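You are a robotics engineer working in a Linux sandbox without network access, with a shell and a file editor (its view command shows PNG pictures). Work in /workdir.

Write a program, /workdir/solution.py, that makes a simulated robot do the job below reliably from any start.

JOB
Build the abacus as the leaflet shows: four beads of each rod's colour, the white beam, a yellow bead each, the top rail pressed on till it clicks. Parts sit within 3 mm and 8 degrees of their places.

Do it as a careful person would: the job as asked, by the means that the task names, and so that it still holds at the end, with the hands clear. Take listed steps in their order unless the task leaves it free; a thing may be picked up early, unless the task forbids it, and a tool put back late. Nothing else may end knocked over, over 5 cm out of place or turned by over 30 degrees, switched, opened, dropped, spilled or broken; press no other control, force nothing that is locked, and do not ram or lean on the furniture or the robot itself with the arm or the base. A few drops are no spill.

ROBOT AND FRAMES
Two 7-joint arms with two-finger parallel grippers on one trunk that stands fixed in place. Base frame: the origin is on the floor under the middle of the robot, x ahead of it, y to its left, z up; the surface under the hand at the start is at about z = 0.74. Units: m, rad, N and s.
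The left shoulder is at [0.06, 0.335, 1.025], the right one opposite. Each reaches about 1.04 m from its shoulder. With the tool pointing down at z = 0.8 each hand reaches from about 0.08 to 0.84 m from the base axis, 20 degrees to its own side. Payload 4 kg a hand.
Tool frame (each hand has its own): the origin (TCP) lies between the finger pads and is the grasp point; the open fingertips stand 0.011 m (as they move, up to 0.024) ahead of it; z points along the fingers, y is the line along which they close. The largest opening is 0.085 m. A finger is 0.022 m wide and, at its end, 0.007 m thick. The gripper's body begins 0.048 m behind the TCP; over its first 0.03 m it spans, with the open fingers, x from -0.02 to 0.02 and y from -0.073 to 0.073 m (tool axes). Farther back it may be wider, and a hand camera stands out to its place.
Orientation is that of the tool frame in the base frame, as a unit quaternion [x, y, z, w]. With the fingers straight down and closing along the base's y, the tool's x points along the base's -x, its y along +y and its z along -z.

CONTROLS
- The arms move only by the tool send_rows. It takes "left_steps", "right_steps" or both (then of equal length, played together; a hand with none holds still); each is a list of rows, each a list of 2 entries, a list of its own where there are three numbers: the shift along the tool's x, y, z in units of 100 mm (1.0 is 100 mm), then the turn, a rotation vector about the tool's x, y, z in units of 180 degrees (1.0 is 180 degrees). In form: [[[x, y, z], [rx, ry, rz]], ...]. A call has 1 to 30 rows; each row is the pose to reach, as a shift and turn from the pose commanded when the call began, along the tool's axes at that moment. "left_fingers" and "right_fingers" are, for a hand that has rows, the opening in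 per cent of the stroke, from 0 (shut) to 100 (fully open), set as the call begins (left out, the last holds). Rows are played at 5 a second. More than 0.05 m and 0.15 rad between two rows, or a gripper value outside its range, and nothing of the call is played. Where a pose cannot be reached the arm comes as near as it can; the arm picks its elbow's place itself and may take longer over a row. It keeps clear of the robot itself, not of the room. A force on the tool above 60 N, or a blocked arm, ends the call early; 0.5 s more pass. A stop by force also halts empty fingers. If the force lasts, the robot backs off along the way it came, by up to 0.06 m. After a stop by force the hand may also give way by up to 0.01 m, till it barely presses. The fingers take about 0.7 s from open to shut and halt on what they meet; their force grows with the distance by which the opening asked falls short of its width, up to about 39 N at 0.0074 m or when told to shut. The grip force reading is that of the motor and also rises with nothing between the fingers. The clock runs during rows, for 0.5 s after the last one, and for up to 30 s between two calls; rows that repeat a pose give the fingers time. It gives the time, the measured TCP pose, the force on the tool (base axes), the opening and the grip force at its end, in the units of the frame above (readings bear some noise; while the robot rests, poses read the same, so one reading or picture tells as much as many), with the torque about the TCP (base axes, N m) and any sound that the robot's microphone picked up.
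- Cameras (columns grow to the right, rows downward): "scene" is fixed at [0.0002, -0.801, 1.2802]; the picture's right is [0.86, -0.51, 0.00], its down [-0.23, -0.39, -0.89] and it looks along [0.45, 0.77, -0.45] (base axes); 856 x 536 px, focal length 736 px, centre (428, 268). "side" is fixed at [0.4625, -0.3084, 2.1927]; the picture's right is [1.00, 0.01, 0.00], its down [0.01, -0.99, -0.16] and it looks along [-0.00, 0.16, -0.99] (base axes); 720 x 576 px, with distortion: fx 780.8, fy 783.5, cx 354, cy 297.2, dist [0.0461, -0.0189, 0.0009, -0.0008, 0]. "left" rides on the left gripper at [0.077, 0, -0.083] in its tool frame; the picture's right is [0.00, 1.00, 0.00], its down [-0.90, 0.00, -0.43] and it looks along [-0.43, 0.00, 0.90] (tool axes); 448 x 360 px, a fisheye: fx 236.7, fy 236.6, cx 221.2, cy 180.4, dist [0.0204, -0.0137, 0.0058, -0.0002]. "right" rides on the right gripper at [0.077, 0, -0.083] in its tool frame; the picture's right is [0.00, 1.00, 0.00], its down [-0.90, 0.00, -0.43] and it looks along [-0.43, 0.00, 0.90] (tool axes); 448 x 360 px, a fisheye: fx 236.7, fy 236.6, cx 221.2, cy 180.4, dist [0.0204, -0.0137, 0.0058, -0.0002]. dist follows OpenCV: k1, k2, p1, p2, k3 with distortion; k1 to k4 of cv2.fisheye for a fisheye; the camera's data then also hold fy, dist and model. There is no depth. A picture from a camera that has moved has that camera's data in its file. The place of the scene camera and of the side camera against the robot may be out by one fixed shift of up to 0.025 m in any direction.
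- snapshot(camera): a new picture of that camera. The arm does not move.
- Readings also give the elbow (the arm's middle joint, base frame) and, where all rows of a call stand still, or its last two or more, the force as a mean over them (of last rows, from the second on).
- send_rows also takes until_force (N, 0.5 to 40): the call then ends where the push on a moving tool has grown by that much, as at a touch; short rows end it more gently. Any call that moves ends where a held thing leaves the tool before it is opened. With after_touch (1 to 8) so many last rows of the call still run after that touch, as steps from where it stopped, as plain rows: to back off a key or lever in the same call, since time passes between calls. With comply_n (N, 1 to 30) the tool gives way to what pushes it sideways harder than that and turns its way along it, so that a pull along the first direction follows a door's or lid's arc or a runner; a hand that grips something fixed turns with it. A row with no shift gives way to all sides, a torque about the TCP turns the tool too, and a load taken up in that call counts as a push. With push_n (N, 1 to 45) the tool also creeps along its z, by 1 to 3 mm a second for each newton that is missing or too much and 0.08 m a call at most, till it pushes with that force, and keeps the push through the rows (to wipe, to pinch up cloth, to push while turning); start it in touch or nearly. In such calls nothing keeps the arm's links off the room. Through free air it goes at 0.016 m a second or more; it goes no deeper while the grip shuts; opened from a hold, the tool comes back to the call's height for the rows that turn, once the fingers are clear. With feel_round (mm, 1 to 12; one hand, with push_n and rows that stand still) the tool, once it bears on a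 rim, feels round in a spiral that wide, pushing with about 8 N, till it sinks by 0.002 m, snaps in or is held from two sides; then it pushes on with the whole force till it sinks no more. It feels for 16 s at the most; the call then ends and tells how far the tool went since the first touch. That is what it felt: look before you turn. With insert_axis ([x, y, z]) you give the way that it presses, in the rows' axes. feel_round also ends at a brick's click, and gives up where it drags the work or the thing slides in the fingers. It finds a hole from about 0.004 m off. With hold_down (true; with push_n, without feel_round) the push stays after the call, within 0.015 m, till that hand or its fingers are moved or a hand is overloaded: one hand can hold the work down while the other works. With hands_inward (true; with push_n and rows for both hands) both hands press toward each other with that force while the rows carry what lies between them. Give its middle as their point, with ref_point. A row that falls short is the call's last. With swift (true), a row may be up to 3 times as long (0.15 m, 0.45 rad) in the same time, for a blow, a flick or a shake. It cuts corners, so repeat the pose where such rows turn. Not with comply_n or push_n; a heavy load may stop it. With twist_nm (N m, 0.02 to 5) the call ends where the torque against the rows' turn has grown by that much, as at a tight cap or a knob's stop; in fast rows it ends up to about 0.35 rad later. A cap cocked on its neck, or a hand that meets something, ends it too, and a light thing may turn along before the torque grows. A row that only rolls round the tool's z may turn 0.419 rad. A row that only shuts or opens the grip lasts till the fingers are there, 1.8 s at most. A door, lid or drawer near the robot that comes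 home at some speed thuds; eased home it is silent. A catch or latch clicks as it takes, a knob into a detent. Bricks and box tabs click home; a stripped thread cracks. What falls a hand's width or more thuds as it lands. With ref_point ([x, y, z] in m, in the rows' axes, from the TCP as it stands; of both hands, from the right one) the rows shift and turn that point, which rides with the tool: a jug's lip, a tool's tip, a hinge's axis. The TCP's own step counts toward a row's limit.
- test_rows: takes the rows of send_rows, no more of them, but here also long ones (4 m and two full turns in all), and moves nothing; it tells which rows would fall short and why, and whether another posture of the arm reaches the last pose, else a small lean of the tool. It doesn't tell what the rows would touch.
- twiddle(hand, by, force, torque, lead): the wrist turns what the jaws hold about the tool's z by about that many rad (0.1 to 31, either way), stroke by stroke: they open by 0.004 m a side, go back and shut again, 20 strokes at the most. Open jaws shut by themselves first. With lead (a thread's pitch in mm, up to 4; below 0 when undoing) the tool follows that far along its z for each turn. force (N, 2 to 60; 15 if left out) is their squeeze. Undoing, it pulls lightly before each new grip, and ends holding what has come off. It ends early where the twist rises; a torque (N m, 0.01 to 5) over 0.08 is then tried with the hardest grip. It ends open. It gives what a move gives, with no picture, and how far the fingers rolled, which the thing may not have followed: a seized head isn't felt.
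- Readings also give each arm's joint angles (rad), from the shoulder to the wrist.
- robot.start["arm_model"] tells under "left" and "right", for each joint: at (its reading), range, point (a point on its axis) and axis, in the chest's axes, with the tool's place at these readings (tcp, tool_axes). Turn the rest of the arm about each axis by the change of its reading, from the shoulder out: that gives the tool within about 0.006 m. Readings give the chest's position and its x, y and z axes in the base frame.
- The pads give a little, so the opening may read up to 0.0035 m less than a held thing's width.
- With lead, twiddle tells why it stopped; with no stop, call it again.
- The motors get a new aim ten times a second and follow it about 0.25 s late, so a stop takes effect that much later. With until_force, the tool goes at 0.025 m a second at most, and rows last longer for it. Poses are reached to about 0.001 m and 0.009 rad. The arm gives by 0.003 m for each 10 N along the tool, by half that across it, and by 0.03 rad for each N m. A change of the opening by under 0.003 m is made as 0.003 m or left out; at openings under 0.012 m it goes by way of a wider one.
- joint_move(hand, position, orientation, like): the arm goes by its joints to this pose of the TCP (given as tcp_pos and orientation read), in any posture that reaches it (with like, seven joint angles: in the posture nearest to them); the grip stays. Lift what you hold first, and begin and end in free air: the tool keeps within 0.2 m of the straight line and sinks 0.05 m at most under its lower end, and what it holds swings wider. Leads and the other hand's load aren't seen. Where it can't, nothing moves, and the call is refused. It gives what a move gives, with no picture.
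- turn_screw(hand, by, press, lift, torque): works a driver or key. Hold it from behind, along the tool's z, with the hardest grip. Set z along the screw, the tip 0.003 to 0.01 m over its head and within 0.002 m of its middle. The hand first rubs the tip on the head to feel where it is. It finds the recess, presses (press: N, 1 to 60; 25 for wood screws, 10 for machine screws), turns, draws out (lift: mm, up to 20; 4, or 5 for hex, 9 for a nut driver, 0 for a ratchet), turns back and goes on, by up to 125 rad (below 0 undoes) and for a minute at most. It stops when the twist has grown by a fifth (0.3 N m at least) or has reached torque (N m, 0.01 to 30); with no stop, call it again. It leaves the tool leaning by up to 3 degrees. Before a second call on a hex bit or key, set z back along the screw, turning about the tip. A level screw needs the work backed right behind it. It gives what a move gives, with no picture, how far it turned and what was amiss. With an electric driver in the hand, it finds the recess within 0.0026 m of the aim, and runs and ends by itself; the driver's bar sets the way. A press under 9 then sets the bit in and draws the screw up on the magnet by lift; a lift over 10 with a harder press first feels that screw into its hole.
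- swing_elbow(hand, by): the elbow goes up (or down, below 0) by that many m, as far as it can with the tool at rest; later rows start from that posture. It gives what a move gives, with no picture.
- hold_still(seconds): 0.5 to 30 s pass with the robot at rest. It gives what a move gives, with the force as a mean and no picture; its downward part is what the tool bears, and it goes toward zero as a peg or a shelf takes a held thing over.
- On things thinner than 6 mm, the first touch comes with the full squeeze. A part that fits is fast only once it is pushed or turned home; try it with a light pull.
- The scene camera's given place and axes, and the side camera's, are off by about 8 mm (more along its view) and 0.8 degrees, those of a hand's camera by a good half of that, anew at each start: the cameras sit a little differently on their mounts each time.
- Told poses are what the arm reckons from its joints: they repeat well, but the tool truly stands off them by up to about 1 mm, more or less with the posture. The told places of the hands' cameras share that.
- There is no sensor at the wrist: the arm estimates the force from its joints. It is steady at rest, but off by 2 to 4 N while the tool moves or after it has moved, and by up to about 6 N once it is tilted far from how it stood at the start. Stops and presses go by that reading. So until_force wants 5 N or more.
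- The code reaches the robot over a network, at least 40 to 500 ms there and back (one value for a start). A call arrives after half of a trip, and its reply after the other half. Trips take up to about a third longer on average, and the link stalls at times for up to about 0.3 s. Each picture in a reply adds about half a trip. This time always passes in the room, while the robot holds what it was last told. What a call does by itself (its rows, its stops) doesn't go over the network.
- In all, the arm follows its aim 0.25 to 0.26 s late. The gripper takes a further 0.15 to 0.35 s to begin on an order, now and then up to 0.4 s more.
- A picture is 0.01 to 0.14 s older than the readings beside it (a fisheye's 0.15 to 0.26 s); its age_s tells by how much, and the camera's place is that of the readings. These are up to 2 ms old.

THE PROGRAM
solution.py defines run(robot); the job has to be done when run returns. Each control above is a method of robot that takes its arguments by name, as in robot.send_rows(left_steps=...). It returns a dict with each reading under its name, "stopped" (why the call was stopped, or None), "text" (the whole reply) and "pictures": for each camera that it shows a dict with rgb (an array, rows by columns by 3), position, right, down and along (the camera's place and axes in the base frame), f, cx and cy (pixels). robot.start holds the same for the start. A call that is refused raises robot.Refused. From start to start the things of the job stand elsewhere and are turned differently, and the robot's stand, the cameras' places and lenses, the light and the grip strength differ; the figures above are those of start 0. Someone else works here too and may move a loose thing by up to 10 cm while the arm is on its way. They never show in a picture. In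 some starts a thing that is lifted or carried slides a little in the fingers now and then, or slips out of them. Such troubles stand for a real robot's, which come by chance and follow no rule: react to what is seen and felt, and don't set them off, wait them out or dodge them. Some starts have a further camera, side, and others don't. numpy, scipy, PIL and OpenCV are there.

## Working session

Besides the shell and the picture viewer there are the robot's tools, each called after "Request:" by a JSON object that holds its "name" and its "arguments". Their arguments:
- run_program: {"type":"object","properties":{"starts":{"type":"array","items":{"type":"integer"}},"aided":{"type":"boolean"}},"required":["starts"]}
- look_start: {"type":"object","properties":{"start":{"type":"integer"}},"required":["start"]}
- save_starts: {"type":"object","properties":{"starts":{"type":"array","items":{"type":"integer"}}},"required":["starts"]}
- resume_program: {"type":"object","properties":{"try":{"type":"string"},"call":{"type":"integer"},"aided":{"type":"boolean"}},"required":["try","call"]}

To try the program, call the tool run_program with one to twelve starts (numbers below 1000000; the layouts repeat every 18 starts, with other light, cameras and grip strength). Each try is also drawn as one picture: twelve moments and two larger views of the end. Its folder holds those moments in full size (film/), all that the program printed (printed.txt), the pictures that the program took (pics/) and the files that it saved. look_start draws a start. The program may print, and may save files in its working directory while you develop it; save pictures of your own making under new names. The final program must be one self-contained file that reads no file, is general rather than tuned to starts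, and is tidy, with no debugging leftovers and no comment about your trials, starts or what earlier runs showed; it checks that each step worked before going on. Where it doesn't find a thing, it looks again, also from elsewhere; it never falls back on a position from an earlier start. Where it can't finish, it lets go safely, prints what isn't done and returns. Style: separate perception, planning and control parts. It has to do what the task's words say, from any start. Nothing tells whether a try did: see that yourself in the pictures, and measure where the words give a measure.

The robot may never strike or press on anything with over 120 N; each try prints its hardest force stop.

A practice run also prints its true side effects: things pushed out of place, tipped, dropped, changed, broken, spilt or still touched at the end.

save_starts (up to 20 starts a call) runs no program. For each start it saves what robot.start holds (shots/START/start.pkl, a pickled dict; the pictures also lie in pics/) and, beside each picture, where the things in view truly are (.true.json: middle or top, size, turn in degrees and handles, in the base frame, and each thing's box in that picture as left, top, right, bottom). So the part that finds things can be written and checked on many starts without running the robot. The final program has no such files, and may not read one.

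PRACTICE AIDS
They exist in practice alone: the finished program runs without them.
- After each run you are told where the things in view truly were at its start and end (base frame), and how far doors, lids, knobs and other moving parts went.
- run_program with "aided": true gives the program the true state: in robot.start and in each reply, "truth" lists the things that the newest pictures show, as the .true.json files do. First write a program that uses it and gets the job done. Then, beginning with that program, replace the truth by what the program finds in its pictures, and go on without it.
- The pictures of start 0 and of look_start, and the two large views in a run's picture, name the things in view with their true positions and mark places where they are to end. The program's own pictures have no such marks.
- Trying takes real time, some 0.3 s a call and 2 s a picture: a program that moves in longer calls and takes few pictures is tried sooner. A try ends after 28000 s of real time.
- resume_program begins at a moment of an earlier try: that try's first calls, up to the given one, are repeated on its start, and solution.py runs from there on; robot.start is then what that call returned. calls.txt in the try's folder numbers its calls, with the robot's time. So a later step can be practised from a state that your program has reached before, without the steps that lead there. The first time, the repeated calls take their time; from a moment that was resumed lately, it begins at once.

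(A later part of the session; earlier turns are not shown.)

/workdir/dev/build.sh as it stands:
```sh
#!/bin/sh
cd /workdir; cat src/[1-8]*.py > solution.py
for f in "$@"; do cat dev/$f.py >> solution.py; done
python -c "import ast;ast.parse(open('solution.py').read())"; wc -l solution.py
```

```bash
cd /workdir && cat runs/008_start3/debug.txt | cut -c1-330; echo; cat runs/008_start17/debug.txt | cut -c1-330
```

```text
[1] swing_elbow left 0 {} t 1.0 [0.4165, 0.1946, 1.1081] q [-0.04, 0.19, -0.49, 1.47, 0.09, 1.5, 2.69] ey 0.339 w 0.0853 F [0.2, 0.1, 0.2] []
[2] joint_move left 0 {} t 9.2 [0.2997, 0.3602, 1.0402] q [-0.3, -0.14, -0.15, 2.0, -0.02, 1.28, 0.16] ey 0.3179 w 0.0853 F [1.2, -0.2, -0.9] []
[3] swing_elbow right 0 {} t 10.8 [0.4279, -0.1691, 1.1012] q [-0.02, 0.26, -0.58, 1.43, 0.14, 1.5, 2.59] ey -0.339 w 0.0853 F [-0.3, 0.8, 0.9] []
[4] joint_move right 0 {} t 18.7 [0.3004, -0.3596, 1.0395] q [-0.31, -0.14, -0.15, 2.0, -0.02, 1.27, 0.16] ey -0.3171 w 0.0853 F [1.6, 0.3, 0.1] []
[5] send_rows left 6 {'left_fingers': 99.99999999999999} t 20.7 [0.4207, 0.3298, 0.9996] q [-0.19, 0.19, -0.22, 1.81, 0.04, 1.15, -0.04] ey 0.3501 w 0.0853 F [0.2, 0.1, 0.1] []
[6] snap left
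[7] send_rows left 8 {'left_fingers': 99.99999999999999} t 23.6 [0.6004, 0.3309, 0.9803] q [-0.14, 0.37, -0.18, 1.7, 0.12, 0.7, -0.1] ey 0.3569 w 0.0853 F [0.7, -1.1, -0.1] []
[8] snap left
[9] send_rows left 15 {'left_fingers': 99.99999999999999} t 27.8 [0.5803, 0.2398, 0.9799] q [-0.12, 0.63, -0.52, 1.28, 0.31, 1.31, 1.0] ey 0.3639 w 0.0853 F [0.6, -0.1, -0.6] []
[10] snap left
[11] send_rows left 8 {'left_fingers': 99.99999999999999} t 30.5 [0.45, 0.08, 1.0008] q [0.3, 0.44, -0.41, 1.49, 0.18, 1.25, -0.03] ey 0.284 w 0.0853 F [1.1, -0.2, -0.4] []
[12] snap left
[13] send_rows left 9 {'left_fingers': 99.99999999999999} t 33.5 [0.5801, 0.0998, 0.9801] q [0.26, 0.41, -0.25, 1.67, 0.24, 0.64, -0.28] ey 0.2922 w 0.0853 F [2.9, -0.5, 0.7] []
[14] snap left
[15] send_rows left 19 {'left_fingers': 99.99999999999999} t 38.5 [0.4997, 0.2199, 0.9804] q [0.36, 0.4, 0.17, 1.58, -0.07, 1.17, -1.48] ey 0.2779 w 0.0853 F [0.4, -0.2, -0.1] []
[16] snap left
[17] send_rows left 13 {} t 42.3 [0.2997, 0.3599, 1.0393] q [0.09, -0.15, 0.18, 2.02, 0.03, 1.27, 0.09] ey 0.3411 w 0.0853 F [0.9, -0.6, -0.3] []
[18] send_rows right 6 {'right_fingers': 99.99999999999999} t 44.3 [0.4197, -0.3294, 1.0001] q [-0.2, 0.19, -0.23, 1.81, 0.05, 1.15, -0.05] ey -0.3499 w 0.0853 F [0.1, -0.5, 1.5] []
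[19] snap right
[20] send_rows right 8 {'right_fingers': 99.99999999999999} t 47.1 [0.5997, -0.3298, 0.9806] q [-0.15, 0.37, -0.2, 1.71, 0.12, 0.69, -0.1] ey -0.3579 w 0.0853 F [-0.8, -0.9, -0.8] []
[21] snap right
[22] send_rows right 15 {'right_fingers': 99.99999999999999} t 51.2 [0.5795, -0.2397, 0.9798] q [-0.12, 0.63, -0.53, 1.28, 0.31, 1.32, 0.99] ey -0.3649 w 0.0853 F [0.5, 0.1, -1.2] []
[23] snap right
[24] send_rows right 8 {'right_fingers': 99.99999999999999} t 54.0 [0.4491, -0.0807, 1.0001] q [0.3, 0.44, -0.41, 1.49, 0.18, 1.25, -0.03] ey -0.2839 w 0.0853 F [-1.0, -0.5, 1.3] []
[25] snap right
[26] send_rows right 9 {'right_fingers': 99.99999999999999} t 57.0 [0.5804, -0.1004, 0.9803] q [0.25, 0.42, -0.26, 1.66, 0.24, 0.65, -0.27] ey -0.2939 w 0.0853 F [-2.4, -0.6, 1.7] []
[27] snap right
[28] send_rows right 19 {'right_fingers': 99.99999999999999} t 62.1 [0.5, -0.2198, 0.98] q [0.36, 0.4, 0.17, 1.58, -0.07, 1.17, -1.49] ey -0.2778 w 0.0853 F [-0.6, 0.3, -1.1] []
[29] snap right
[30] send_rows right 9 {'right_fingers': 99.99999999999999} t 69.3 [0.5574, -0.0051, 0.9417] q [0.61, 0.76, 0.07, 1.06, -0.05, 1.32, -1.53] ey -0.1692 w 0.0853 F [-0.6, -0.5, -0.5] []
[31] snap right
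[32] send_rows right 14 {'right_fingers': 99.99999999999999} t 73.3 [0.5578, -0.0061, 0.9416] q [0.44, 0.78, -0.31, 1.07, 0.22, 1.32, -0.13] ey -0.211 w 0.0853 F [0.8, -0.7, 0.8] []
[33] snap right
[34] send_rows right 14 {'right_fingers': 99.99999999999999} t 77.4 [0.5576, -0.0057, 0.9417] q [0.31, 0.85, -0.64, 1.04, 0.47, 1.39, 1.3] ey -0.2421 w 0.0853 F [-2.0, 1.0, 1.5] []
[35] snap right
[36] send_rows right 19 {} t 82.4 [0.2998, -0.36, 1.0405] q [-0.35, -0.14, -0.19, 2.0, -0.03, 1.27, 0.17] ey -0.3149 w 0.0853 F [1.5, 0.7, 0.9] []
[37] send_rows left 16 {'left_fingers': 99.99999999999999} t 86.4 [0.5585, -0.0059, 0.9403] q [0.62, 0.78, 0.06, 1.02, -0.04, 1.34, -1.53] ey 0.1622 w 0.0853 F [-1.0, 0.0, 0.8] []
[38] snap left
[39] send_rows left 14 {'left_fingers': 99.99999999999999} t 90.4 [0.5587, -0.0057, 0.9418] q [0.47, 0.8, -0.28, 1.02, 0.21, 1.34, -0.11] ey 0.2 w 0.0853 F [1.8, -0.3, 0.0] []
[40] snap left
[41] send_rows left 14 {'left_fingers': 99.99999999999999} t 94.4 [0.5574, -0.0057, 0.9419] q [0.33, 0.86, -0.64, 1.02, 0.48, 1.4, 1.3] ey 0.235 w 0.0853 F [2.1, -0.3, -1.1] []
[42] snap left
    calibrate 20.9s [(array([2.8, 2.3, 5.3]), array([0.19, 0.45, 0.12])), (array([-2.6,  0.3,  0.5]), array([-0.07,  0.37, -0.5 ]))]
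    take_stock 17.8s 
      base [556.1  -6.5 740.1] yaw -161.0 tilt 0.1
      leaflet [823.6 -30.5 746.3] yaw 0.1 tilt 30.7
      wall [  0. 565.   0.] yaw 0.0 tilt 0.0
      board [670.8 238.9 739.7] yaw 0.2 tilt 0.0
      board [ 654.9 -293.9  739.9] yaw 5.6 tilt 0.0
      beam [ 684.6 -403.1  754. ] yaw -84.0 tilt 0.0
      rail [ 754.1 -284.6  757. ] yaw -86.4 tilt 0.0
      red [796.1 249.5 757. ] yaw -0.0 tilt 0.0
      red [ 622.6 -209.1  757. ] yaw -0.0 tilt 0.0
      red [768.9 102.5 751.9] yaw 0.5 tilt 26.5
      red [830.1 315.9 752.5] yaw 0.1 tilt 30.7
      blue [765.2 181.5 757. ] yaw -0.0 tilt 0.0
      blue [386.3 201.5 749. ] yaw 0.0 tilt 0.0
      blue [706.2 242.3 757. ] yaw -0.0 tilt 0.0
      blue [ 607.1 -444.9  749. ] yaw -0.0 tilt 0.0
      green [554.  247.1 757. ] yaw 0.0 tilt 0.0
      green [ 674.  -263.2  757. ] yaw -0.0 tilt 0.0
      green [ 475.7 -434.9  749. ] yaw -0.0 tilt 0.0
      green [ 815.9 -292.4  753.1] yaw -0.7 tilt 29.5
      yellow [533. 309. 757.] yaw -0.0 tilt 0.0
      yellow [687.4 131.2 757. ] yaw -0.0 tilt 0.0
      yellow [ 511.  -240.2  757. ] yaw 0.0 tilt 0.0
[43] send_rows left 19 {} t 129.4 [0.2988, 0.36, 1.039] q [-0.32, -0.14, -0.15, 2.01, -0.03, 1.27, 0.18] ey 0.3161 w 0.0853 F [1.7, -1.2, -0.6] []
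## The abacus is built.

[1] swing_elbow left 0 {} t 2.7 [0.473, 0.2684, 1.0037] q [2.83, -0.33, 2.6, 1.66, 0.18, 1.21, 2.87] ey 0.355 w 0.0851 F [-0.9, -1.9, -1.4] []
[2] joint_move left 0 {} t 11.4 [0.3002, 0.36, 1.0402] q [-0.27, -0.14, -0.12, 2.0, -0.02, 1.27, 0.16] ey 0.3203 w 0.0851 F [-0.1, -0.6, -0.4] []
[3] swing_elbow right 0 {} t 12.9 [0.4288, -0.1662, 1.0929] q [0.07, 0.25, -0.45, 1.45, 0.11, 1.47, 2.62] ey -0.3291 w 0.0851 F [1.4, 0.3, 0.4] []
[4] joint_move right 0 {} t 20.8 [0.2999, -0.36, 1.0397] q [-0.21, -0.14, -0.07, 2.0, -0.01, 1.27, 0.14] ey -0.3229 w 0.0851 F [1.7, 1.2, 0.3] []
[5] send_rows left 6 {'left_fingers': 99.99999999999999} t 22.7 [0.4196, 0.3308, 0.9992] q [-0.16, 0.19, -0.19, 1.81, 0.04, 1.15, -0.04] ey 0.348 w 0.0851 F [1.0, -0.4, 0.1] []
[6] snap left
[7] send_rows left 8 {'left_fingers': 99.99999999999999} t 25.2 [0.6003, 0.3305, 0.9802] q [-0.12, 0.37, -0.16, 1.71, 0.1, 0.69, -0.09] ey 0.3527 w 0.0851 F [-0.4, -0.7, -1.3] []
[8] snap left
[9] send_rows left 15 {'left_fingers': 99.99999999999999} t 29.1 [0.58, 0.2404, 0.9803] q [-0.11, 0.62, -0.5, 1.28, 0.29, 1.31, 1.01] ey 0.3623 w 0.0851 F [-0.1, 0.4, 0.8] []
[10] snap left
[11] send_rows left 8 {'left_fingers': 99.99999999999999} t 31.6 [0.4498, 0.0802, 0.9999] q [0.3, 0.44, -0.41, 1.48, 0.18, 1.26, -0.04] ey 0.283 w 0.0851 F [0.1, -0.7, -0.4] []
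[12] snap left
[13] send_rows left 9 {'left_fingers': 99.99999999999999} t 34.3 [0.5804, 0.0996, 0.9806] q [0.25, 0.42, -0.26, 1.67, 0.24, 0.65, -0.28] ey 0.294 w 0.0851 F [-1.1, 0.6, -1.5] []
[14] snap left
[15] send_rows left 19 {'left_fingers': 99.99999999999999} t 39.1 [0.5006, 0.2205, 0.9803] q [0.35, 0.4, 0.17, 1.58, -0.07, 1.17, -1.48] ey 0.2778 w 0.0851 F [0.7, -1.5, 1.0] []
[16] snap left
[17] send_rows left 13 {} t 42.6 [0.2997, 0.3603, 1.0391] q [0.08, -0.15, 0.18, 2.02, 0.03, 1.27, 0.09] ey 0.341 w 0.0851 F [1.1, 0.3, 0.4] []
[18] send_rows right 6 {'right_fingers': 99.99999999999999} t 44.4 [0.4206, -0.3297, 1.0001] q [-0.12, 0.18, -0.14, 1.81, 0.02, 1.15, -0.02] ey -0.345 w 0.0851 F [-0.7, 0.5, -0.2] []
[19] snap right
[20] send_rows right 8 {'right_fingers': 99.99999999999999} t 46.9 [0.6004, -0.3296, 0.9811] q [-0.13, 0.37, -0.17, 1.71, 0.1, 0.68, -0.08] ey -0.355 w 0.0851 F [-0.3, -0.4, -0.3] []
[21] snap right
[22] send_rows right 15 {'right_fingers': 99.99999999999999} t 50.8 [0.5798, -0.24, 0.9805] q [-0.1, 0.62, -0.5, 1.27, 0.29, 1.32, 1.01] ey -0.361 w 0.0851 F [0.7, 0.6, 0.3] []
[23] snap right
[24] send_rows right 8 {'right_fingers': 99.99999999999999} t 53.4 [0.4495, -0.0797, 1.0] q [0.32, 0.44, -0.38, 1.49, 0.18, 1.25, -0.03] ey -0.2801 w 0.0851 F [1.0, -0.2, -0.5] []
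[25] snap right
[26] send_rows right 9 {'right_fingers': 99.99999999999999} t 56.0 [0.5802, -0.1003, 0.98] q [0.27, 0.41, -0.23, 1.67, 0.23, 0.64, -0.27] ey -0.2899 w 0.0851 F [-1.2, -2.6, -1.5] []
[27] snap right
[28] send_rows right 19 {'right_fingers': 99.99999999999999} t 60.8 [0.4999, -0.2198, 0.9795] q [0.35, 0.4, 0.15, 1.58, -0.06, 1.17, -1.5] ey -0.2791 w 0.0851 F [1.8, 0.2, -0.6] []
[29] snap right
[30] send_rows right 10 {'right_fingers': 99.99999999999999} t 67.0 [0.5867, 0.0258, 0.9427] q [0.61, 0.88, 0.06, 0.83, -0.05, 1.44, -1.54] ey -0.1491 w 0.0851 F [-0.3, -0.6, 0.7] []
[31] snap right
[32] send_rows right 14 {'right_fingers': 99.99999999999999} t 70.7 [0.5872, 0.0259, 0.9422] q [0.51, 0.89, -0.24, 0.82, 0.19, 1.44, -0.08] ey -0.1759 w 0.0851 F [0.1, 0.5, 0.6] []
[33] snap right
[34] send_rows right 14 {'right_fingers': 99.99999999999999} t 74.4 [0.5872, 0.0258, 0.9426] q [0.4, 0.94, -0.56, 0.81, 0.44, 1.48, 1.37] ey -0.2041 w 0.0851 F [1.1, 0.1, -1.4] []
[35] snap right
[36] send_rows right 19 {} t 79.1 [0.2999, -0.3602, 1.0398] q [-0.23, -0.14, -0.09, 2.01, -0.01, 1.27, 0.15] ey -0.3218 w 0.0851 F [1.5, -0.3, -1.2] []
[37] send_rows left 15 {'left_fingers': 99.99999999999999} t 82.8 [0.5881, 0.0258, 0.9418] q [0.56, 0.8, 0.1, 0.98, -0.08, 1.36, -1.53] ey 0.1721 w 0.0851 F [1.8, -2.0, -1.5] []
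[38] snap left
[39] send_rows left 14 {'left_fingers': 99.99999999999999} t 86.5 [0.5872, 0.0256, 0.9416] q [0.42, 0.81, -0.23, 0.99, 0.18, 1.36, -0.1] ey 0.2101 w 0.0851 F [-0.2, -2.1, -0.5] []
[40] snap left
[41] send_rows left 14 {'left_fingers': 99.99999999999999} t 90.2 [0.5878, 0.0263, 0.9422] q [0.28, 0.87, -0.59, 0.98, 0.44, 1.4, 1.33] ey 0.247 w 0.0851 F [2.7, -1.9, -0.9] []
[42] snap left
    calibrate 20.5s [(array([ 3.6, -0.6,  5.1]), array([-0.47, -0.68,  0.5 ])), (array([ 0.7,  0.8, -0.5]), array([ 0.02, -0.27,  0.41]))]
    take_stock 17.1s 
      base [585.8  26.2 740. ] yaw -4.9 tilt 0.1
      leaflet [781.7  91.9 745.6] yaw -1.7 tilt 30.3
      wall [  0. 620.   0.] yaw 0.0 tilt 0.0
      board [606.6 278.2 739.9] yaw 3.8 tilt 0.0
      board [ 620.2 -250.4  739.7] yaw -0.1 tilt 0.0
      beam [ 655.3 -250.4  754. ] yaw -88.2 tilt 0.0
      rail [ 715.7 -199.7  755.5] yaw -82.7 tilt 2.4
      red [637.1 360.4 757. ] yaw 0.0 tilt 0.0
      red [565.5 353.7 757. ] yaw -0.0 tilt 0.0
      red [591.8 198.8 757. ] yaw 0.0 tilt 0.0
      red [ 602.8 -158.3  757. ] yaw 0.0 tilt 0.0
      blue [ 485.6 -224.9  757. ] yaw 0.0 tilt 0.0
      blue [371.6 324.1 749. ] yaw -0.0 tilt 0.0
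      blue [644.  272.9 757. ] yaw -0.0 tilt 0.0
      blue [576.6 277.3 757. ] yaw -0.0 tilt 0.0
      green [407.9 188.2 749. ] yaw 0.0 tilt 0.0
      green [ 584.1 -348.   757. ] yaw -0.0 tilt 0.0
      green [ 512.  -167.2  757. ] yaw 0.0 tilt 0.0
      green [ 587.4 -229.3  757. ] yaw -0.0 tilt 0.0
      yellow [743.2 402.6 757. ] yaw -0.0 tilt 0.0
      yellow [430.3 297.4 749. ] yaw -0.0 tilt 0.0
      yellow [ 375.3 -186.2  749. ] yaw -0.0 tilt 0.0
[43] send_rows left 19 {} t 124.8 [0.2998, 0.3601, 1.0404] q [-0.29, -0.14, -0.13, 2.0, -0.02, 1.28, 0.17] ey 0.319 w 0.0851 F [0.7, 0.3, 0.3] []
## The abacus is built.
```

View /workdir/runs/008_start17/film.png

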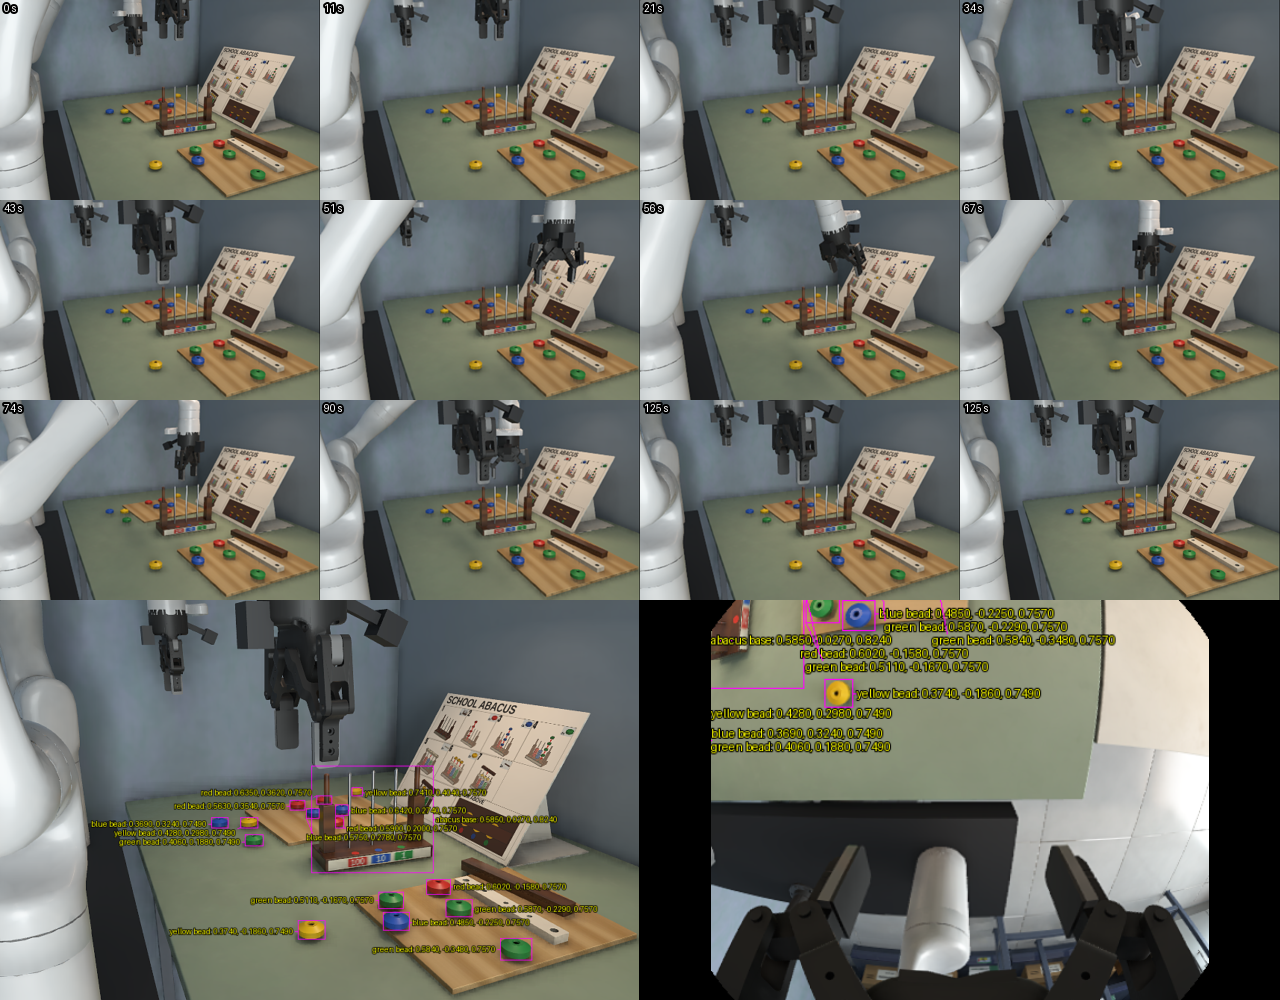

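```bash
cd /workdir && dev/build.sh dev
```

```text
1660 solution.py
```

Request:
{"name": "run_program", "arguments": {"starts": [17]}}

```text
start 17: the program crashed; ended at 420 s after 196 calls; force stops 0; side effects: none; picture: runs/009_start17/film.png
truly, at the start (base frame, m): abacus base middle [0.585, 0.027, 0.824], turned -5.0 degrees; red bead middle [0.563, 0.354, 0.757], turned 156.0 degrees; red bead middle [0.635, 0.362, 0.757], turned -42.0 degrees; red bead middle [0.59, 0.2, 0.757], turned -86.0 degrees; red bead middle [0.602, -0.158, 0.757], turned 116.0 degrees; yellow bead middle [0.741, 0.404, 0.757], turned 29.0 degrees; blue bead middle [0.642, 0.274, 0.757], turned 177.0 degrees; blue bead middle [0.575, 0.278, 0.757], turned -3.0 degrees; blue bead middle [0.369, 0.324, 0.749], turned -157.0 degrees; blue bead middle [0.485, -0.225, 0.757], turned -67.0 degrees; yellow bead middle [0.428, 0.298, 0.749], turned 25.0 degrees; green bead middle [0.587, -0.229, 0.757], turned -10.0 degrees; green bead middle [0.406, 0.188, 0.749], turned 77.0 degrees; green bead middle [0.584, -0.348, 0.757], turned -22.0 degrees; green bead middle [0.511, -0.167, 0.757], turned -90.0 degrees; yellow bead middle [0.374, -0.186, 0.749], turned -155.0 degrees
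truly, at the end (base frame, m): abacus base middle [0.585, 0.027, 0.824], turned -5.0 degrees; red bead middle [0.54, 0.03, 0.829], turned 153.0 degrees; red bead middle [0.54, 0.03, 0.793], turned -51.0 degrees; red bead middle [0.54, 0.03, 0.811], turned -84.0 degrees; red bead middle [0.54, 0.03, 0.775], turned 103.0 degrees; yellow bead middle [0.741, 0.404, 0.757], turned 29.0 degrees; blue bead middle [0.642, 0.274, 0.757], turned 177.0 degrees; blue bead middle [0.575, 0.278, 0.757], turned -3.0 degrees; blue bead middle [0.369, 0.324, 0.749], turned -157.0 degrees; blue bead middle [0.485, -0.225, 0.757], turned -67.0 degrees; yellow bead middle [0.428, 0.298, 0.749], turned 25.0 degrees; green bead middle [0.587, -0.229, 0.757], turned -10.0 degrees; green bead middle [0.406, 0.188, 0.749], turned 77.0 degrees; green bead middle [0.584, -0.348, 0.757], turned -22.0 degrees; green bead middle [0.511, -0.167, 0.757], turned -90.0 degrees; yellow bead middle [0.374, -0.186, 0.749], turned -155.0 degrees
red bead 1: it does not show in its seat.
red bead 1: the fingers did not close on the red part as they should.
red bead 1: it does not show in its seat.
red bead 2: it does not show in its seat.
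No red part to be gripped is known: looking again.
No red part to be gripped is known: looking again.
Traceback (most recent call last):
  File "solution.py", line 1655, in run
    try: _run(Recorder(robot))
         ~~~~^^^^^^^^^^^^^^^^^
  File "solution.py", line 1613, in run
    undone = builder.build()
  File "solution.py", line 1606, in build
    if not self.do_step(step):
           ~~~~~~~~~~~~^^^^^^
  File "solution.py", line 1583, in do_step
    hand = next((hand for hand in self.hands if hand.held), None) or self.pick(step)
                                                                     ~~~~~~~~~^^^^^^
  File "solution.py", line 1455, in pick
    grip = self.choose_grip(step, grip)
  File "solution.py", line 1641, in new
    t = time.process_time(); r = old(*a, **k); dbg('   ', name, f'{time.process_time() - t:.1f}s', say(r, *a)); return r
                                 ~~~^^^^^^^^^
  File "solution.py", line 1447, in choose_grip
    raise LookupError(f"no {step.name} part is found that a hand can grip")
LookupError: no red part is found that a hand can grip
```

```bash
cd /workdir; awk '/^\[43\]/{f=1} f' runs/009_start17/debug.txt | cut -c1-260 | head -150
```

```text
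[43] send_rows left 19 {} t 124.3 [0.3003, 0.3606, 1.0404] q [-0.28, -0.14, -0.12, 2.0, -0.02, 1.28, 0.16] ey 0.319 w 0.0851 F [-1.3, -1.7, -0.9] []
[44] send_rows right 13 {'right_fingers': 57.64705882352941} t 128.2 [0.6022, -0.1576, 0.9411] q [0.2, 0.71, -0.22, 1.18, 0.15, 1.27, -0.4] ey -0.2818 w 0.0493 F [0.0, -0.3, 0.2] []
[45] snap right
    check_base 0.1s True [585.5  26.3 739.9] yaw -5.0 tilt 0.1 [1174.      0.79]
    review 0.4s n=17 red [ 602.4 -158.3  757. ] yaw 0.0 tilt 0.0
    choose_grip 0.2s right cost 0.43 open 0.049 red [ 602.4 -158.3  757. ] yaw 0.0 tilt 0.0 yaw/lean [180.   0.  -0.   0.] hold [ 0.   0.  15.9] [-0. -0.]
[46] send_rows right 5 {'right_fingers': 57.64705882352941} t 130.6 [0.6025, -0.1577, 0.8326] q [0.19, 0.83, -0.22, 1.33, 0.19, 1.0, -0.44] ey -0.2781 w 0.0493 F [0.2, 0.7, 0.6] []
[47] snap right
    check_base 0.0s True [585.2  27.1 740.1] yaw -4.7 tilt 0.0 [654.07   0.77]
    review 0.8s n=17 red [ 602.3 -158.2  757. ] yaw 0.0 tilt 0.0
    choose_grip 0.1s right cost 0.43 open 0.049 red [ 602.3 -158.2  757. ] yaw 0.0 tilt 0.0 yaw/lean [180.   0.  -0.   0.] hold [ 0.   0.  15.9] [-0. -0.]
[48] send_rows right 8 {'until_force': 9, 'right_fingers': 57.64705882352941} t 135.1 [0.6018, -0.1588, 0.7727] q [0.2, 0.92, -0.2, 1.37, 0.21, 0.88, -0.46] ey -0.27 w 0.0493 F [0.0, 0.5, 0.8] []
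[49] send_rows right 2 {'right_fingers': 0.0} t 137.2 [0.602, -0.1588, 0.7731] q [0.2, 0.91, -0.2, 1.37, 0.21, 0.88, -0.46] ey -0.27 w 0.036 F [0.0, 0.6, 1.0] []
[50] send_rows right 5 {} t 138.9 [0.6026, -0.1584, 0.833] q [0.19, 0.83, -0.21, 1.33, 0.18, 1.0, -0.44] ey -0.276 w 0.036 F [0.6, 0.0, -1.0] []
[51] send_rows right 11 {} t 141.8 [0.5397, 0.0306, 0.9552] q [0.55, 0.78, -0.19, 1.0, 0.13, 1.37, -0.79] ey -0.1798 w 0.036 F [-0.1, 1.0, -1.0] []
[52] snap right
    find_in_hand 0.0s 1.00 [ 0.5  0.3 15.5] axis [-0.3 -0.1] [540.2  30.4 939.7] yaw 176.2 tilt 0.4
    check_base 0.0s True [585.2  26.3 740.2] yaw -4.9 tilt 0.1 [793.68   0.84]
    line_up 0.3s cost 0.43 lift 73 yaw/lean [175.   0.  -0.   0.]
[53] send_rows right 24 {'until_force': 7} t 148.1 [0.5398, 0.0296, 0.8633] q [0.54, 0.86, -0.2, 1.15, 0.17, 1.15, -0.83] ey -0.1699 w 0.036 F [0.8, 0.8, -1.0] []
[54] send_rows right 2 {'right_fingers': 54.11764705882352} t 149.5 [0.5399, 0.0297, 0.8636] q [0.54, 0.86, -0.2, 1.15, 0.17, 1.15, -0.83] ey -0.1699 w 0.0464 F [0.6, 0.8, -1.0] []
[55] send_rows right 4 {} t 151.0 [0.5399, 0.0293, 0.9534] q [0.55, 0.78, -0.21, 1.0, 0.14, 1.37, -0.81] ey -0.1798 w 0.0464 F [1.0, 0.5, -0.1] []
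[56] send_rows right 4 {} t 152.4 [0.5318, -0.0697, 0.9519] q [0.38, 0.63, -0.21, 1.29, 0.13, 1.24, -0.68] ey -0.2429 w 0.0464 F [-0.1, 0.7, -0.4] []
[57] snap right
    check_base 0.1s True [585.1  26.4 739.7] yaw -4.9 tilt 0.0 [1199.1     0.82]
    shows_seated 0.0s red bead 1 False [84.91  0.42]
[58] send_rows right 8 {} t 155.0 [0.5488, 0.1297, 0.9516] q [0.72, 1.02, -0.16, 0.52, 0.14, 1.61, -0.88] ey -0.099 w 0.0464 F [0.1, 0.9, -0.3] []
[59] snap right
    check_base 0.1s True [585.2  26.  740.2] yaw -5.0 tilt 0.1 [1152.57    0.94]
    shows_seated 0.0s red bead 1 False [84.96  0.38]
## red bead 1: it does not show in its seat.
    choose_grip 1.1s left cost 0.40 open 0.049 red [565.6 353.6 757. ] yaw -0.0 tilt 0.0 yaw/lean [180.   0.   0.   0.] hold [ 0.   0.  15.9] [ 0. -0.]
[60] send_rows right 18 {} t 160.8 [0.2995, -0.3604, 1.0387] q [-0.08, -0.14, 0.04, 2.01, 0.0, 1.27, 0.12] ey -0.331 w 0.0464 F [0.4, 0.8, -0.4] []
[61] send_rows left 11 {'left_fingers': 57.64705882352941} t 164.3 [0.5657, 0.3529, 0.9419] q [-0.15, 0.56, -0.17, 1.44, 0.1, 1.15, -0.03] ey 0.37 w 0.0493 F [0.8, -0.9, -1.3] []
[62] snap left
    check_base 0.0s True [585.4  26.  740. ] yaw -5.2 tilt 0.0 [281.02   0.92]
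    review 0.3s n=16 red [565.2 354.4 757. ] yaw -0.0 tilt 0.0
    choose_grip 0.2s left cost 0.41 open 0.049 red [565.2 354.4 757. ] yaw -0.0 tilt 0.0 yaw/lean [180.   0.   0.   0.] hold [ 0.   0.  15.9] [0. 0.]
[63] send_rows left 5 {'left_fingers': 57.64705882352941} t 166.7 [0.5654, 0.3548, 0.8325] q [-0.14, 0.7, -0.15, 1.59, 0.12, 0.86, -0.05] ey 0.3741 w 0.0493 F [0.6, -0.8, 0.8] []
[64] snap left
    check_base 0.0s None [585.4  26.  740. ] yaw -5.2 tilt 0.0 [23.46  0.74]
    review 0.4s n=16 red [564.9 353.9 757. ] yaw 0.0 tilt 0.0
    choose_grip 0.1s left cost 0.41 open 0.049 red [564.9 353.9 757. ] yaw 0.0 tilt 0.0 yaw/lean [180.   0.  -0.   0.] hold [ 0.  -0.  15.9] [-0.  0.]
[65] send_rows left 9 {'until_force': 9, 'left_fingers': 57.64705882352941} t 171.0 [0.5656, 0.3542, 0.7733] q [-0.12, 0.8, -0.12, 1.63, 0.14, 0.72, -0.07] ey 0.3721 w 0.0493 F [0.6, -1.0, -0.8] []
[66] send_rows left 2 {'left_fingers': 0.0} t 173.2 [0.5657, 0.3543, 0.7734] q [-0.12, 0.8, -0.12, 1.63, 0.14, 0.72, -0.07] ey 0.3721 w 0.0 F [0.7, -0.8, -0.6] []
[67] send_rows left 2 {'left_fingers': 57.64705882352941} t 174.8 [0.5657, 0.3542, 0.7734] q [-0.12, 0.8, -0.12, 1.63, 0.14, 0.72, -0.07] ey 0.3721 w 0.0493 F [0.4, -0.8, -0.9] []
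[68] send_rows left 3 {} t 176.1 [0.565, 0.3544, 0.8332] q [-0.14, 0.7, -0.14, 1.59, 0.12, 0.86, -0.04] ey 0.3732 w 0.0493 F [-0.1, -1.3, -0.1] []
## red bead 1: the fingers did not close on the red part as they should.
    choose_grip 1.1s left cost 0.41 open 0.049 red [636.6 360.8 757. ] yaw 0.0 tilt 0.0 yaw/lean [180.   0.  -0.   0.] hold [ 0.   0.  15.9] [-0.  0.]
[69] send_rows left 5 {'left_fingers': 57.64705882352941} t 178.9 [0.6363, 0.361, 0.9517] q [-0.13, 0.72, -0.14, 1.13, 0.09, 1.31, -0.0] ey 0.37 w 0.0493 F [-0.1, -1.0, -1.3] []
[70] snap left
    check_base 0.0s True [585.4  26.6 740. ] yaw -5.0 tilt 0.0 [492.75   0.92]
    review 0.3s n=16 red [636.5 361.  757. ] yaw 0.0 tilt 0.0
    choose_grip 0.1s left cost 0.41 open 0.049 red [636.5 361.  757. ] yaw 0.0 tilt 0.0 yaw/lean [180.   0.  -0.   0.] hold [ 0.  -0.  15.9] [ 0. -0.]
[71] send_rows left 5 {'left_fingers': 57.64705882352941} t 181.3 [0.6365, 0.3606, 0.8321] q [-0.13, 0.84, -0.15, 1.29, 0.13, 1.02, -0.04] ey 0.377 w 0.0493 F [-0.2, -0.8, -0.2] []
[72] snap left
    check_base 0.0s None [585.4  26.6 740. ] yaw -5.0 tilt 0.0 [78.53  0.51]
    review 0.3s n=16 red [636.6 360.9 757. ] yaw -0.0 tilt 0.0
    choose_grip 0.1s left cost 0.41 open 0.049 red [636.6 360.9 757. ] yaw -0.0 tilt 0.0 yaw/lean [180.   0.   0.   0.] hold [ 0.  -0.  15.9] [-0.  0.]
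[73] send_rows left 8 {'until_force': 9, 'left_fingers': 57.64705882352941} t 185.2 [0.6367, 0.3616, 0.7731] q [-0.13, 0.92, -0.13, 1.33, 0.14, 0.9, -0.04] ey 0.3779 w 0.0493 F [1.3, -1.4, 0.3] []
[74] send_rows left 2 {'left_fingers': 0.0} t 187.1 [0.6366, 0.3617, 0.7731] q [-0.13, 0.92, -0.13, 1.33, 0.14, 0.89, -0.04] ey 0.3779 w 0.036 F [1.2, -1.6, 0.7] []
[75] send_rows left 6 {} t 189.0 [0.6366, 0.3615, 0.8336] q [-0.13, 0.84, -0.14, 1.29, 0.12, 1.02, -0.04] ey 0.376 w 0.036 F [0.7, 0.3, -1.3] []
[76] send_rows left 15 {} t 192.8 [0.5395, 0.0301, 0.9543] q [0.45, 0.69, -0.21, 1.18, 0.13, 1.29, -0.56] ey 0.2191 w 0.036 F [-1.0, -1.5, -0.3] []
[77] snap left
    find_in_hand 0.0s 1.00 [ 0.4  0.1 16. ] axis [-0.5  0.3] [539.8  29.9 938.3] yaw 174.9 tilt 0.6
    check_base 0.0s True [586.3  26.1 740. ] yaw -5.0 tilt 0.0 [817.03   0.89]
    line_up 0.3s cost 0.41 lift 73 yaw/lean [175.  -0.  -1.   0.]
[78] send_rows left 24 {'until_force': 7} t 199.1 [0.5412, 0.0305, 0.8628] q [0.45, 0.79, -0.19, 1.3, 0.15, 1.08, -0.57] ey 0.2051 w 0.036 F [1.3, -0.6, -1.0] []
[79] send_rows left 2 {'left_fingers': 54.11764705882352} t 200.6 [0.5412, 0.0305, 0.8628] q [0.45, 0.79, -0.19, 1.3, 0.15, 1.08, -0.57] ey 0.2051 w 0.0456 F [1.1, -0.6, -1.0] []
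[80] send_rows left 4 {} t 202.0 [0.5409, 0.0306, 0.9528] q [0.45, 0.7, -0.2, 1.16, 0.13, 1.3, -0.55] ey 0.217 w 0.0456 F [2.2, -1.6, -0.8] []
[81] send_rows left 4 {} t 203.7 [0.5504, 0.1299, 0.9523] q [0.28, 0.61, -0.19, 1.33, 0.12, 1.21, -0.39] ey 0.27 w 0.0456 F [-0.8, -3.7, 0.0] []
[82] snap left
    check_base 0.1s True [586.   25.5 739.7] yaw -5.0 tilt 0.0 [1161.72    0.94]
    shows_seated 0.0s red bead 1 False [86.22  0.16]
[83] send_rows left 8 {} t 206.4 [0.5335, -0.0703, 0.9524] q [0.63, 0.84, -0.17, 0.89, 0.13, 1.42, -0.68] ey 0.1501 w 0.0456 F [1.3, -0.7, -1.5] []
[84] snap left
    check_base 0.1s True [586.1  25.6 739.6] yaw -4.9 tilt 0.1 [1228.89    0.82]
    shows_seated 0.0s red bead 1 False [85.36  0.45]
## red bead 1: it does not show in its seat.
    choose_grip 0.5s left cost 0.43 open 0.049 red [591.9 198.8 757. ] yaw 0.0 tilt 0.0 yaw/lean [180.   0.  -0.   0.] hold [ 0.   0.  15.9] [-0.  0.]
[85] send_rows left 10 {'left_fingers': 57.64705882352941} t 210.0 [0.5906, 0.1991, 0.9522] q [0.14, 0.64, -0.17, 1.27, 0.11, 1.24, -0.32] ey 0.2991 w 0.0488 F [1.3, -3.6, -0.6] []
[86] snap left
    check_base 0.1s True [585.7  25.9 739.9] yaw -5.0 tilt 0.1 [1192.81    0.93]
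    review 0.3s n=15 red [591.9 198.7 757. ] yaw 0.0 tilt 0.0
    choose_grip 0.2s left cost 0.41 open 0.049 red [591.9 198.7 757. ] yaw 0.0 tilt 0.0 yaw/lean [180.   0.  -0.   0.] hold [ 0.   0.  15.9] [-0. -0.]
[87] send_rows left 5 {'left_fingers': 57.64705882352941} t 212.4 [0.5913, 0.1992, 0.8322] q [0.16, 0.78, -0.15, 1.42, 0.13, 0.95, -0.34] ey 0.289 w 0.0488 F [2.3, 1.8, 0.5] []
[88] snap left
    check_base 0.1s True [585.7  26.1 740.1] yaw -5.0 tilt 0.0 [691.38   0.77]
    review 0.4s n=15 red [591.8 199.  757. ] yaw -0.0 tilt 0.0
    choose_grip 0.1s left cost 0.40 open 0.049 red [591.8 199.  757. ] yaw -0.0 tilt 0.0 yaw/lean [180.   0.   0.   0.] hold [ 0.   0.  15.9] [-0.  0.]
[89] send_rows left 9 {'until_force': 9, 'left_fingers': 57.64705882352941} t 216.7 [0.5914, 0.1989, 0.7726] q [0.17, 0.87, -0.13, 1.46, 0.14, 0.82, -0.35] ey 0.2831 w 0.0488 F [1.6, -0.1, -0.2] []
[90] send_rows left 2 {'left_fingers': 0.0} t 218.3 [0.5915, 0.1988, 0.773] q [0.17, 0.87, -0.13, 1.46, 0.14, 0.82, -0.35] ey 0.283 w 0.0355 F [1.6, -0.1, 0.1] []
[91] send_rows left 6 {} t 220.1 [0.5916, 0.1992, 0.8328] q [0.14, 0.78, -0.17, 1.42, 0.15, 0.95, -0.35] ey 0.293 w 0.0355 F [0.2, -1.4, -1.2] []
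[92] send_rows left 11 {} t 223.1 [0.5406, 0.0303, 0.9552] q [0.45, 0.69, -0.2, 1.17, 0.13, 1.3, -0.55] ey 0.2182 w 0.0355 F [0.6, -0.8, -0.4] []
[93] snap left
    find_in_hand 0.0s 1.00 [ 0.1  0.2 16. ] axis [-0.2 -0.4] [540.6  30.1 939.2] yaw 175.5 tilt 0.5
    check_base 0.0s True [586.2  25.8 740. ] yaw -5.0 tilt 0.1 [814.45   0.85]
    line_up 0.3s cost 0.41 lift 73 yaw/lean [175.   0.  -0.   0.]
[94] send_rows left 24 {'until_force': 7} t 229.3 [0.5409, 0.0304, 0.8639] q [0.46, 0.78, -0.18, 1.31, 0.15, 1.07, -0.57] ey 0.2039 w 0.0355 F [1.0, 0.4, 0.6] []
[95] send_rows left 2 {'left_fingers': 53.52941176470588} t 230.8 [0.5409, 0.0304, 0.8639] q [0.46, 0.78, -0.18, 1.31, 0.15, 1.07, -0.57] ey 0.2039 w 0.0456 F [1.1, 0.6, 0.8] []
[96] send_rows left 4 {} t 232.2 [0.5406, 0.03, 0.9529] q [0.46, 0.69, -0.19, 1.17, 0.13, 1.29, -0.56] ey 0.216 w 0.0456 F [0.6, -1.5, -1.3] []
[97] send_rows left 4 {} t 233.7 [0.5504, 0.1293, 0.9524] q [0.26, 0.61, -0.21, 1.33, 0.13, 1.22, -0.4] ey 0.272 w 0.0456 F [0.8, -2.7, -0.7] []
[98] snap left
    check_base 0.1s True [585.5  25.5 739.5] yaw -4.9 tilt 0.0 [1162.2     0.91]
    shows_seated 0.0s red bead 1 False [86.31  0.26]
[99] send_rows left 8 {} t 236.3 [0.5325, -0.0707, 0.9512] q [0.63, 0.84, -0.19, 0.89, 0.14, 1.43, -0.69] ey 0.1509 w 0.0456 F [-0.7, -0.8, 0.3] []
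[100] snap left
    check_base 0.1s True [586.6  25.6 739.7] yaw -4.9 tilt 0.1 [1220.76    0.79]
    shows_seated 0.0s red bead 1 True [85.68  0.48]
    choose_grip 0.1s left cost 0.62 open 0.049 red [498.3 310.8 754. ] yaw -0.0 tilt 3.2 yaw/lean [180.   3.   0.   0.] hold [ 0.   0.  20.4] [0. 0.]
[101] send_rows left 13 {'left_fingers': 57.64705882352941} t 240.0 [0.4977, 0.3069, 0.954] q [-0.01, 0.4, -0.14, 1.68, 0.12, 1.07, -0.17] ey 0.3378 w 0.0496 F [-1.1, -1.2, 0.7] []
[102] snap left
    check_base 0.0s True [585.5  25.4 740. ] yaw -5.0 tilt 0.0 [317.74   0.86]
    review 0.3s n=14 red [500.3 309.5 757. ] yaw 0.0 tilt 0.0
    choose_grip 0.1s left cost 0.01 open 0.049 red [500.3 309.5 757. ] yaw 0.0 tilt 0.0 yaw/lean [180.   0.  -0.   0.] hold [ 0.   0.  15.9] [-0. -0.]
[103] send_rows left 5 {'left_fingers': 57.64705882352941} t 242.2 [0.5001, 0.3096, 0.8329] q [-0.04, 0.59, -0.13, 1.83, 0.12, 0.74, -0.15] ey 0.3458 w 0.0496 F [0.4, -0.6, -0.2] []
[104] snap left
    check_base 0.0s None [585.5  25.4 740. ] yaw -5.0 tilt 0.0 [30.67  0.48]
    review 0.4s n=14 red [500.1 310.  757. ] yaw -0.0 tilt 0.0
    choose_grip 0.1s left cost 0.00 open 0.049 red [500.1 310.  757. ] yaw -0.0 tilt 0.0 yaw/lean [180.   0.   0.   0.] hold [ 0.   0.  15.9] [ 0. -0.]
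[105] send_rows left 8 {'until_force': 9, 'left_fingers': 57.64705882352941} t 246.2 [0.4998, 0.3099, 0.7727] q [-0.03, 0.7, -0.11, 1.87, 0.14, 0.57, -0.17] ey 0.3421 w 0.0496 F [-0.4, -1.6, 0.7] []
[106] send_rows left 2 {'left_fingers': 0.0} t 248.2 [0.5001, 0.3103, 0.773] q [-0.04, 0.71, -0.11, 1.87, 0.13, 0.58, -0.16] ey 0.3451 w 0.0355 F [0.4, -0.9, -0.6] []
[107] send_rows left 6 {} t 250.0 [0.5001, 0.3103, 0.8334] q [-0.05, 0.59, -0.13, 1.82, 0.11, 0.74, -0.14] ey 0.347 w 0.0355 F [-0.9, -1.2, 0.3] []
[108] send_rows left 14 {} t 253.5 [0.5402, 0.0288, 0.9542] q [0.45, 0.69, -0.22, 1.17, 0.14, 1.29, -0.57] ey 0.2179 w 0.0355 F [-1.1, -1.8, -0.6] []
[109] snap left
    find_in_hand 0.0s 1.00 [ 0.1 -0.  15.9] axis [-0.4 -0.1] [540.3  28.8 938.3] yaw 174.9 tilt 0.6
    check_base 0.1s True [585.7  25.9 740.1] yaw -5.0 tilt 0.0 [876.12   0.82]
    line_up 0.2s cost 0.00 lift 55 yaw/lean [175.   0.  -0.   0.]
[110] send_rows left 23 {'until_force': 7} t 259.6 [0.5408, 0.0297, 0.8634] q [0.45, 0.79, -0.2, 1.3, 0.16, 1.08, -0.58] ey 0.2052 w 0.0355 F [1.4, 0.0, -0.6] []
[111] send_rows left 2 {'left_fingers': 53.52941176470588} t 261.0 [0.5408, 0.0297, 0.8635] q [0.45, 0.79, -0.2, 1.3, 0.16, 1.08, -0.58] ey 0.2052 w 0.0451 F [1.5, 0.1, -0.5] []
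[112] send_rows left 4 {} t 262.5 [0.5408, 0.0299, 0.953] q [0.45, 0.7, -0.2, 1.16, 0.14, 1.3, -0.56] ey 0.2161 w 0.0451 F [1.4, -0.5, -1.5] []
[113] send_rows left 4 {} t 264.1 [0.5494, 0.1298, 0.952] q [0.27, 0.6, -0.2, 1.34, 0.12, 1.21, -0.39] ey 0.2731 w 0.0451 F [0.2, -0.5, 0.2] []
[114] snap left
    check_base 0.1s True [585.7  25.7 739.8] yaw -5.0 tilt 0.1 [1221.2     0.87]
    shows_seated 0.0s red bead 2 False [48.31  0.25]
[115] send_rows left 8 {} t 266.7 [0.5322, -0.0697, 0.9517] q [0.63, 0.83, -0.18, 0.9, 0.13, 1.42, -0.68] ey 0.1509 w 0.0451 F [1.7, -1.1, -0.1] []
[116] snap left
    check_base 0.0s True [586.2  26.  739.7] yaw -4.9 tilt 0.1 [1279.71    0.78]
    shows_seated 0.0s red bead 2 False [47.92  0.28]
## red bead 2: it does not show in its seat.
## No red part to be gripped is known: looking again.
[117] send_rows left 14 {'left_fingers': 99.99999999999999} t 271.0 [0.4187, 0.3301, 1.0004] q [-0.09, 0.18, -0.1, 1.82, 0.02, 1.15, -0.02] ey 0.3419 w 0.0851 F [-0.4, -0.6, -2.3] []
[118] snap left
[119] send_rows left 8 {'left_fingers': 99.99999999999999} t 273.5 [0.6002, 0.3292, 0.9798] q [-0.06, 0.36, -0.08, 1.72, 0.06, 0.68, -0.05] ey 0.345 w 0.0851 F [-1.6, 0.7, -1.5] []
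[120] snap left
[121] send_rows left 15 {'left_fingers': 99.99999999999999} t 277.4 [0.5791, 0.2399, 0.98] q [-0.08, 0.61, -0.46, 1.28, 0.26, 1.31, 1.03] ey 0.3561 w 0.0851 F [0.0, 0.4, 1.3] []
[122] snap left
[123] send_rows left 8 {'left_fingers': 99.99999999999999} t 279.9 [0.4498, 0.08, 1.0002] q [0.34, 0.43, -0.34, 1.49, 0.15, 1.25, -0.01] ey 0.2771 w 0.0851 F [1.0, -1.1, -0.5] []
[124] snap left
[125] send_rows left 9 {'left_fingers': 99.99999999999999} t 282.6 [0.5804, 0.0998, 0.9797] q [0.3, 0.41, -0.19, 1.67, 0.21, 0.65, -0.25] ey 0.2849 w 0.0851 F [1.2, -1.8, -1.3] []
```

```bash
cd /workdir && ls runs/009_start17/ runs/009_start17/pics | head -30; cat runs/009_start17/pics/$(ls runs/009_start17/pics | grep json | sed -n 8p); cat dev/t10.py; head -5 runs/009_start17/calls.txt
```

```text
runs/009_start17/:
calls.txt
debug.txt
film
film.png
log.pkl
pics
printed.txt
solution.py

runs/009_start17/pics:
000_left.json
000_left.png
000_right.json
000_right.png
000_scene.json
000_scene.png
000_side.json
000_side.png
008_left.json
008_left.png
010_left.json
010_left.png
013_left.json
013_left.png
015_left.json
015_left.png
018_left.json
018_left.png
020_left.json
{"position": [0.5102, 0.0302, 1.0838], "right": [-0.64, -0.7684, -0.001], "down": [-0.6925, 0.5763, 0.4339], "along": [-0.3328, 0.2784, -0.901], "f": 236.7, "cx": 221.2, "cy": 180.4, "fy": 236.6, "dist": [0.0204, -0.0137, 0.0058, -0.0002], "model": "fisheye", "age_s": 0.237}exec(open('dev/lib.py').read());exec(open('dev/m3.txt').read())
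A=pickle.load(open('runs/006_start3/log.pkl','rb'));L=[l for l in A if l[0]=='snap']
B=pickle.load(open('runs/007_start3/log.pkl','rb'));L2=[l for l in B if l[0]=='snap']
M=Mount();M.pose=M3
def tool(l): return frame(l[2]['right_tcp_pos'],Rotation.from_quat(l[2]['right_orientation']).as_matrix())
def V(l): return View(l[1]['pictures']['right'],M,tool(l),l[2]['right_width'])
ims=[]
for i,c in ((4,'red'),(14,'green'),(24,'blue'),(23,'blue')):
    v=V(L[i]);b=part(c,frame(apply(tool(L[i]),[0,0,.016]))).expect(4*MM,4*MM,5*DEG,1)
    fit([b],[v],reaches=(8,5,3,2,1.5));print(match(b,[v]),apply(inverse(tool(L[i])),b.place)/MM,tilt_of(b.pose)/DEG)
    ims.append(overlay(v,[b],S=5,crop=(165,180,285,280)))
v=V(L2[0]);b=part('rail',upright((0.7525,-0.2859,0.757),-85.4*DEG)).expect(4*MM,1*MM,1*DEG,2*DEG)
fit([b],[v]);print(b.place/MM,tilt_of(b.pose)/DEG,match(b,[v]));ims.append(overlay(v,[b],S=5,crop=(215,30,335,130)))
v=V(L2[9]);b=part('rail',upright(apply(tool(L2[9]),[0,0,.015]),-161*DEG)).expect(4*MM,4*MM,2*DEG,2*DEG)
fit([b],[v]);print(b.place/MM,tilt_of(b.pose)/DEG,match(b,[v]));ims.append(overlay(v,[b],S=2,crop=(100,0,400,250)))
for l in (L[0],L[24],L2[21]):
    v=V(l);u,w=np.meshgrid(np.arange(448),np.arange(360));fl=((np.stack([u,w],-1).reshape(-1,1,2)-v.centre)/v.focal)
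    fl=cv2.fisheye.undistortPoints(fl,np.eye(3),v.dist).reshape(-1,2);P=apply(v.pose,unit(np.c_[fl,np.ones(len(fl))])*0.3)
    m=v.sees(P).reshape(360,448);im=v.rgb[...,::-1].astype('uint8').copy();im[~m,2]=im[~m,2]//2+100;ims.append(cv2.resize(im,None,fx=1.33,fy=1.33))
tile(ims,3)
1 2.7 s swing_elbow
2 11.3 s joint_move
3 12.9 s swing_elbow
4 20.8 s joint_move
5 22.7 s send_rows
```

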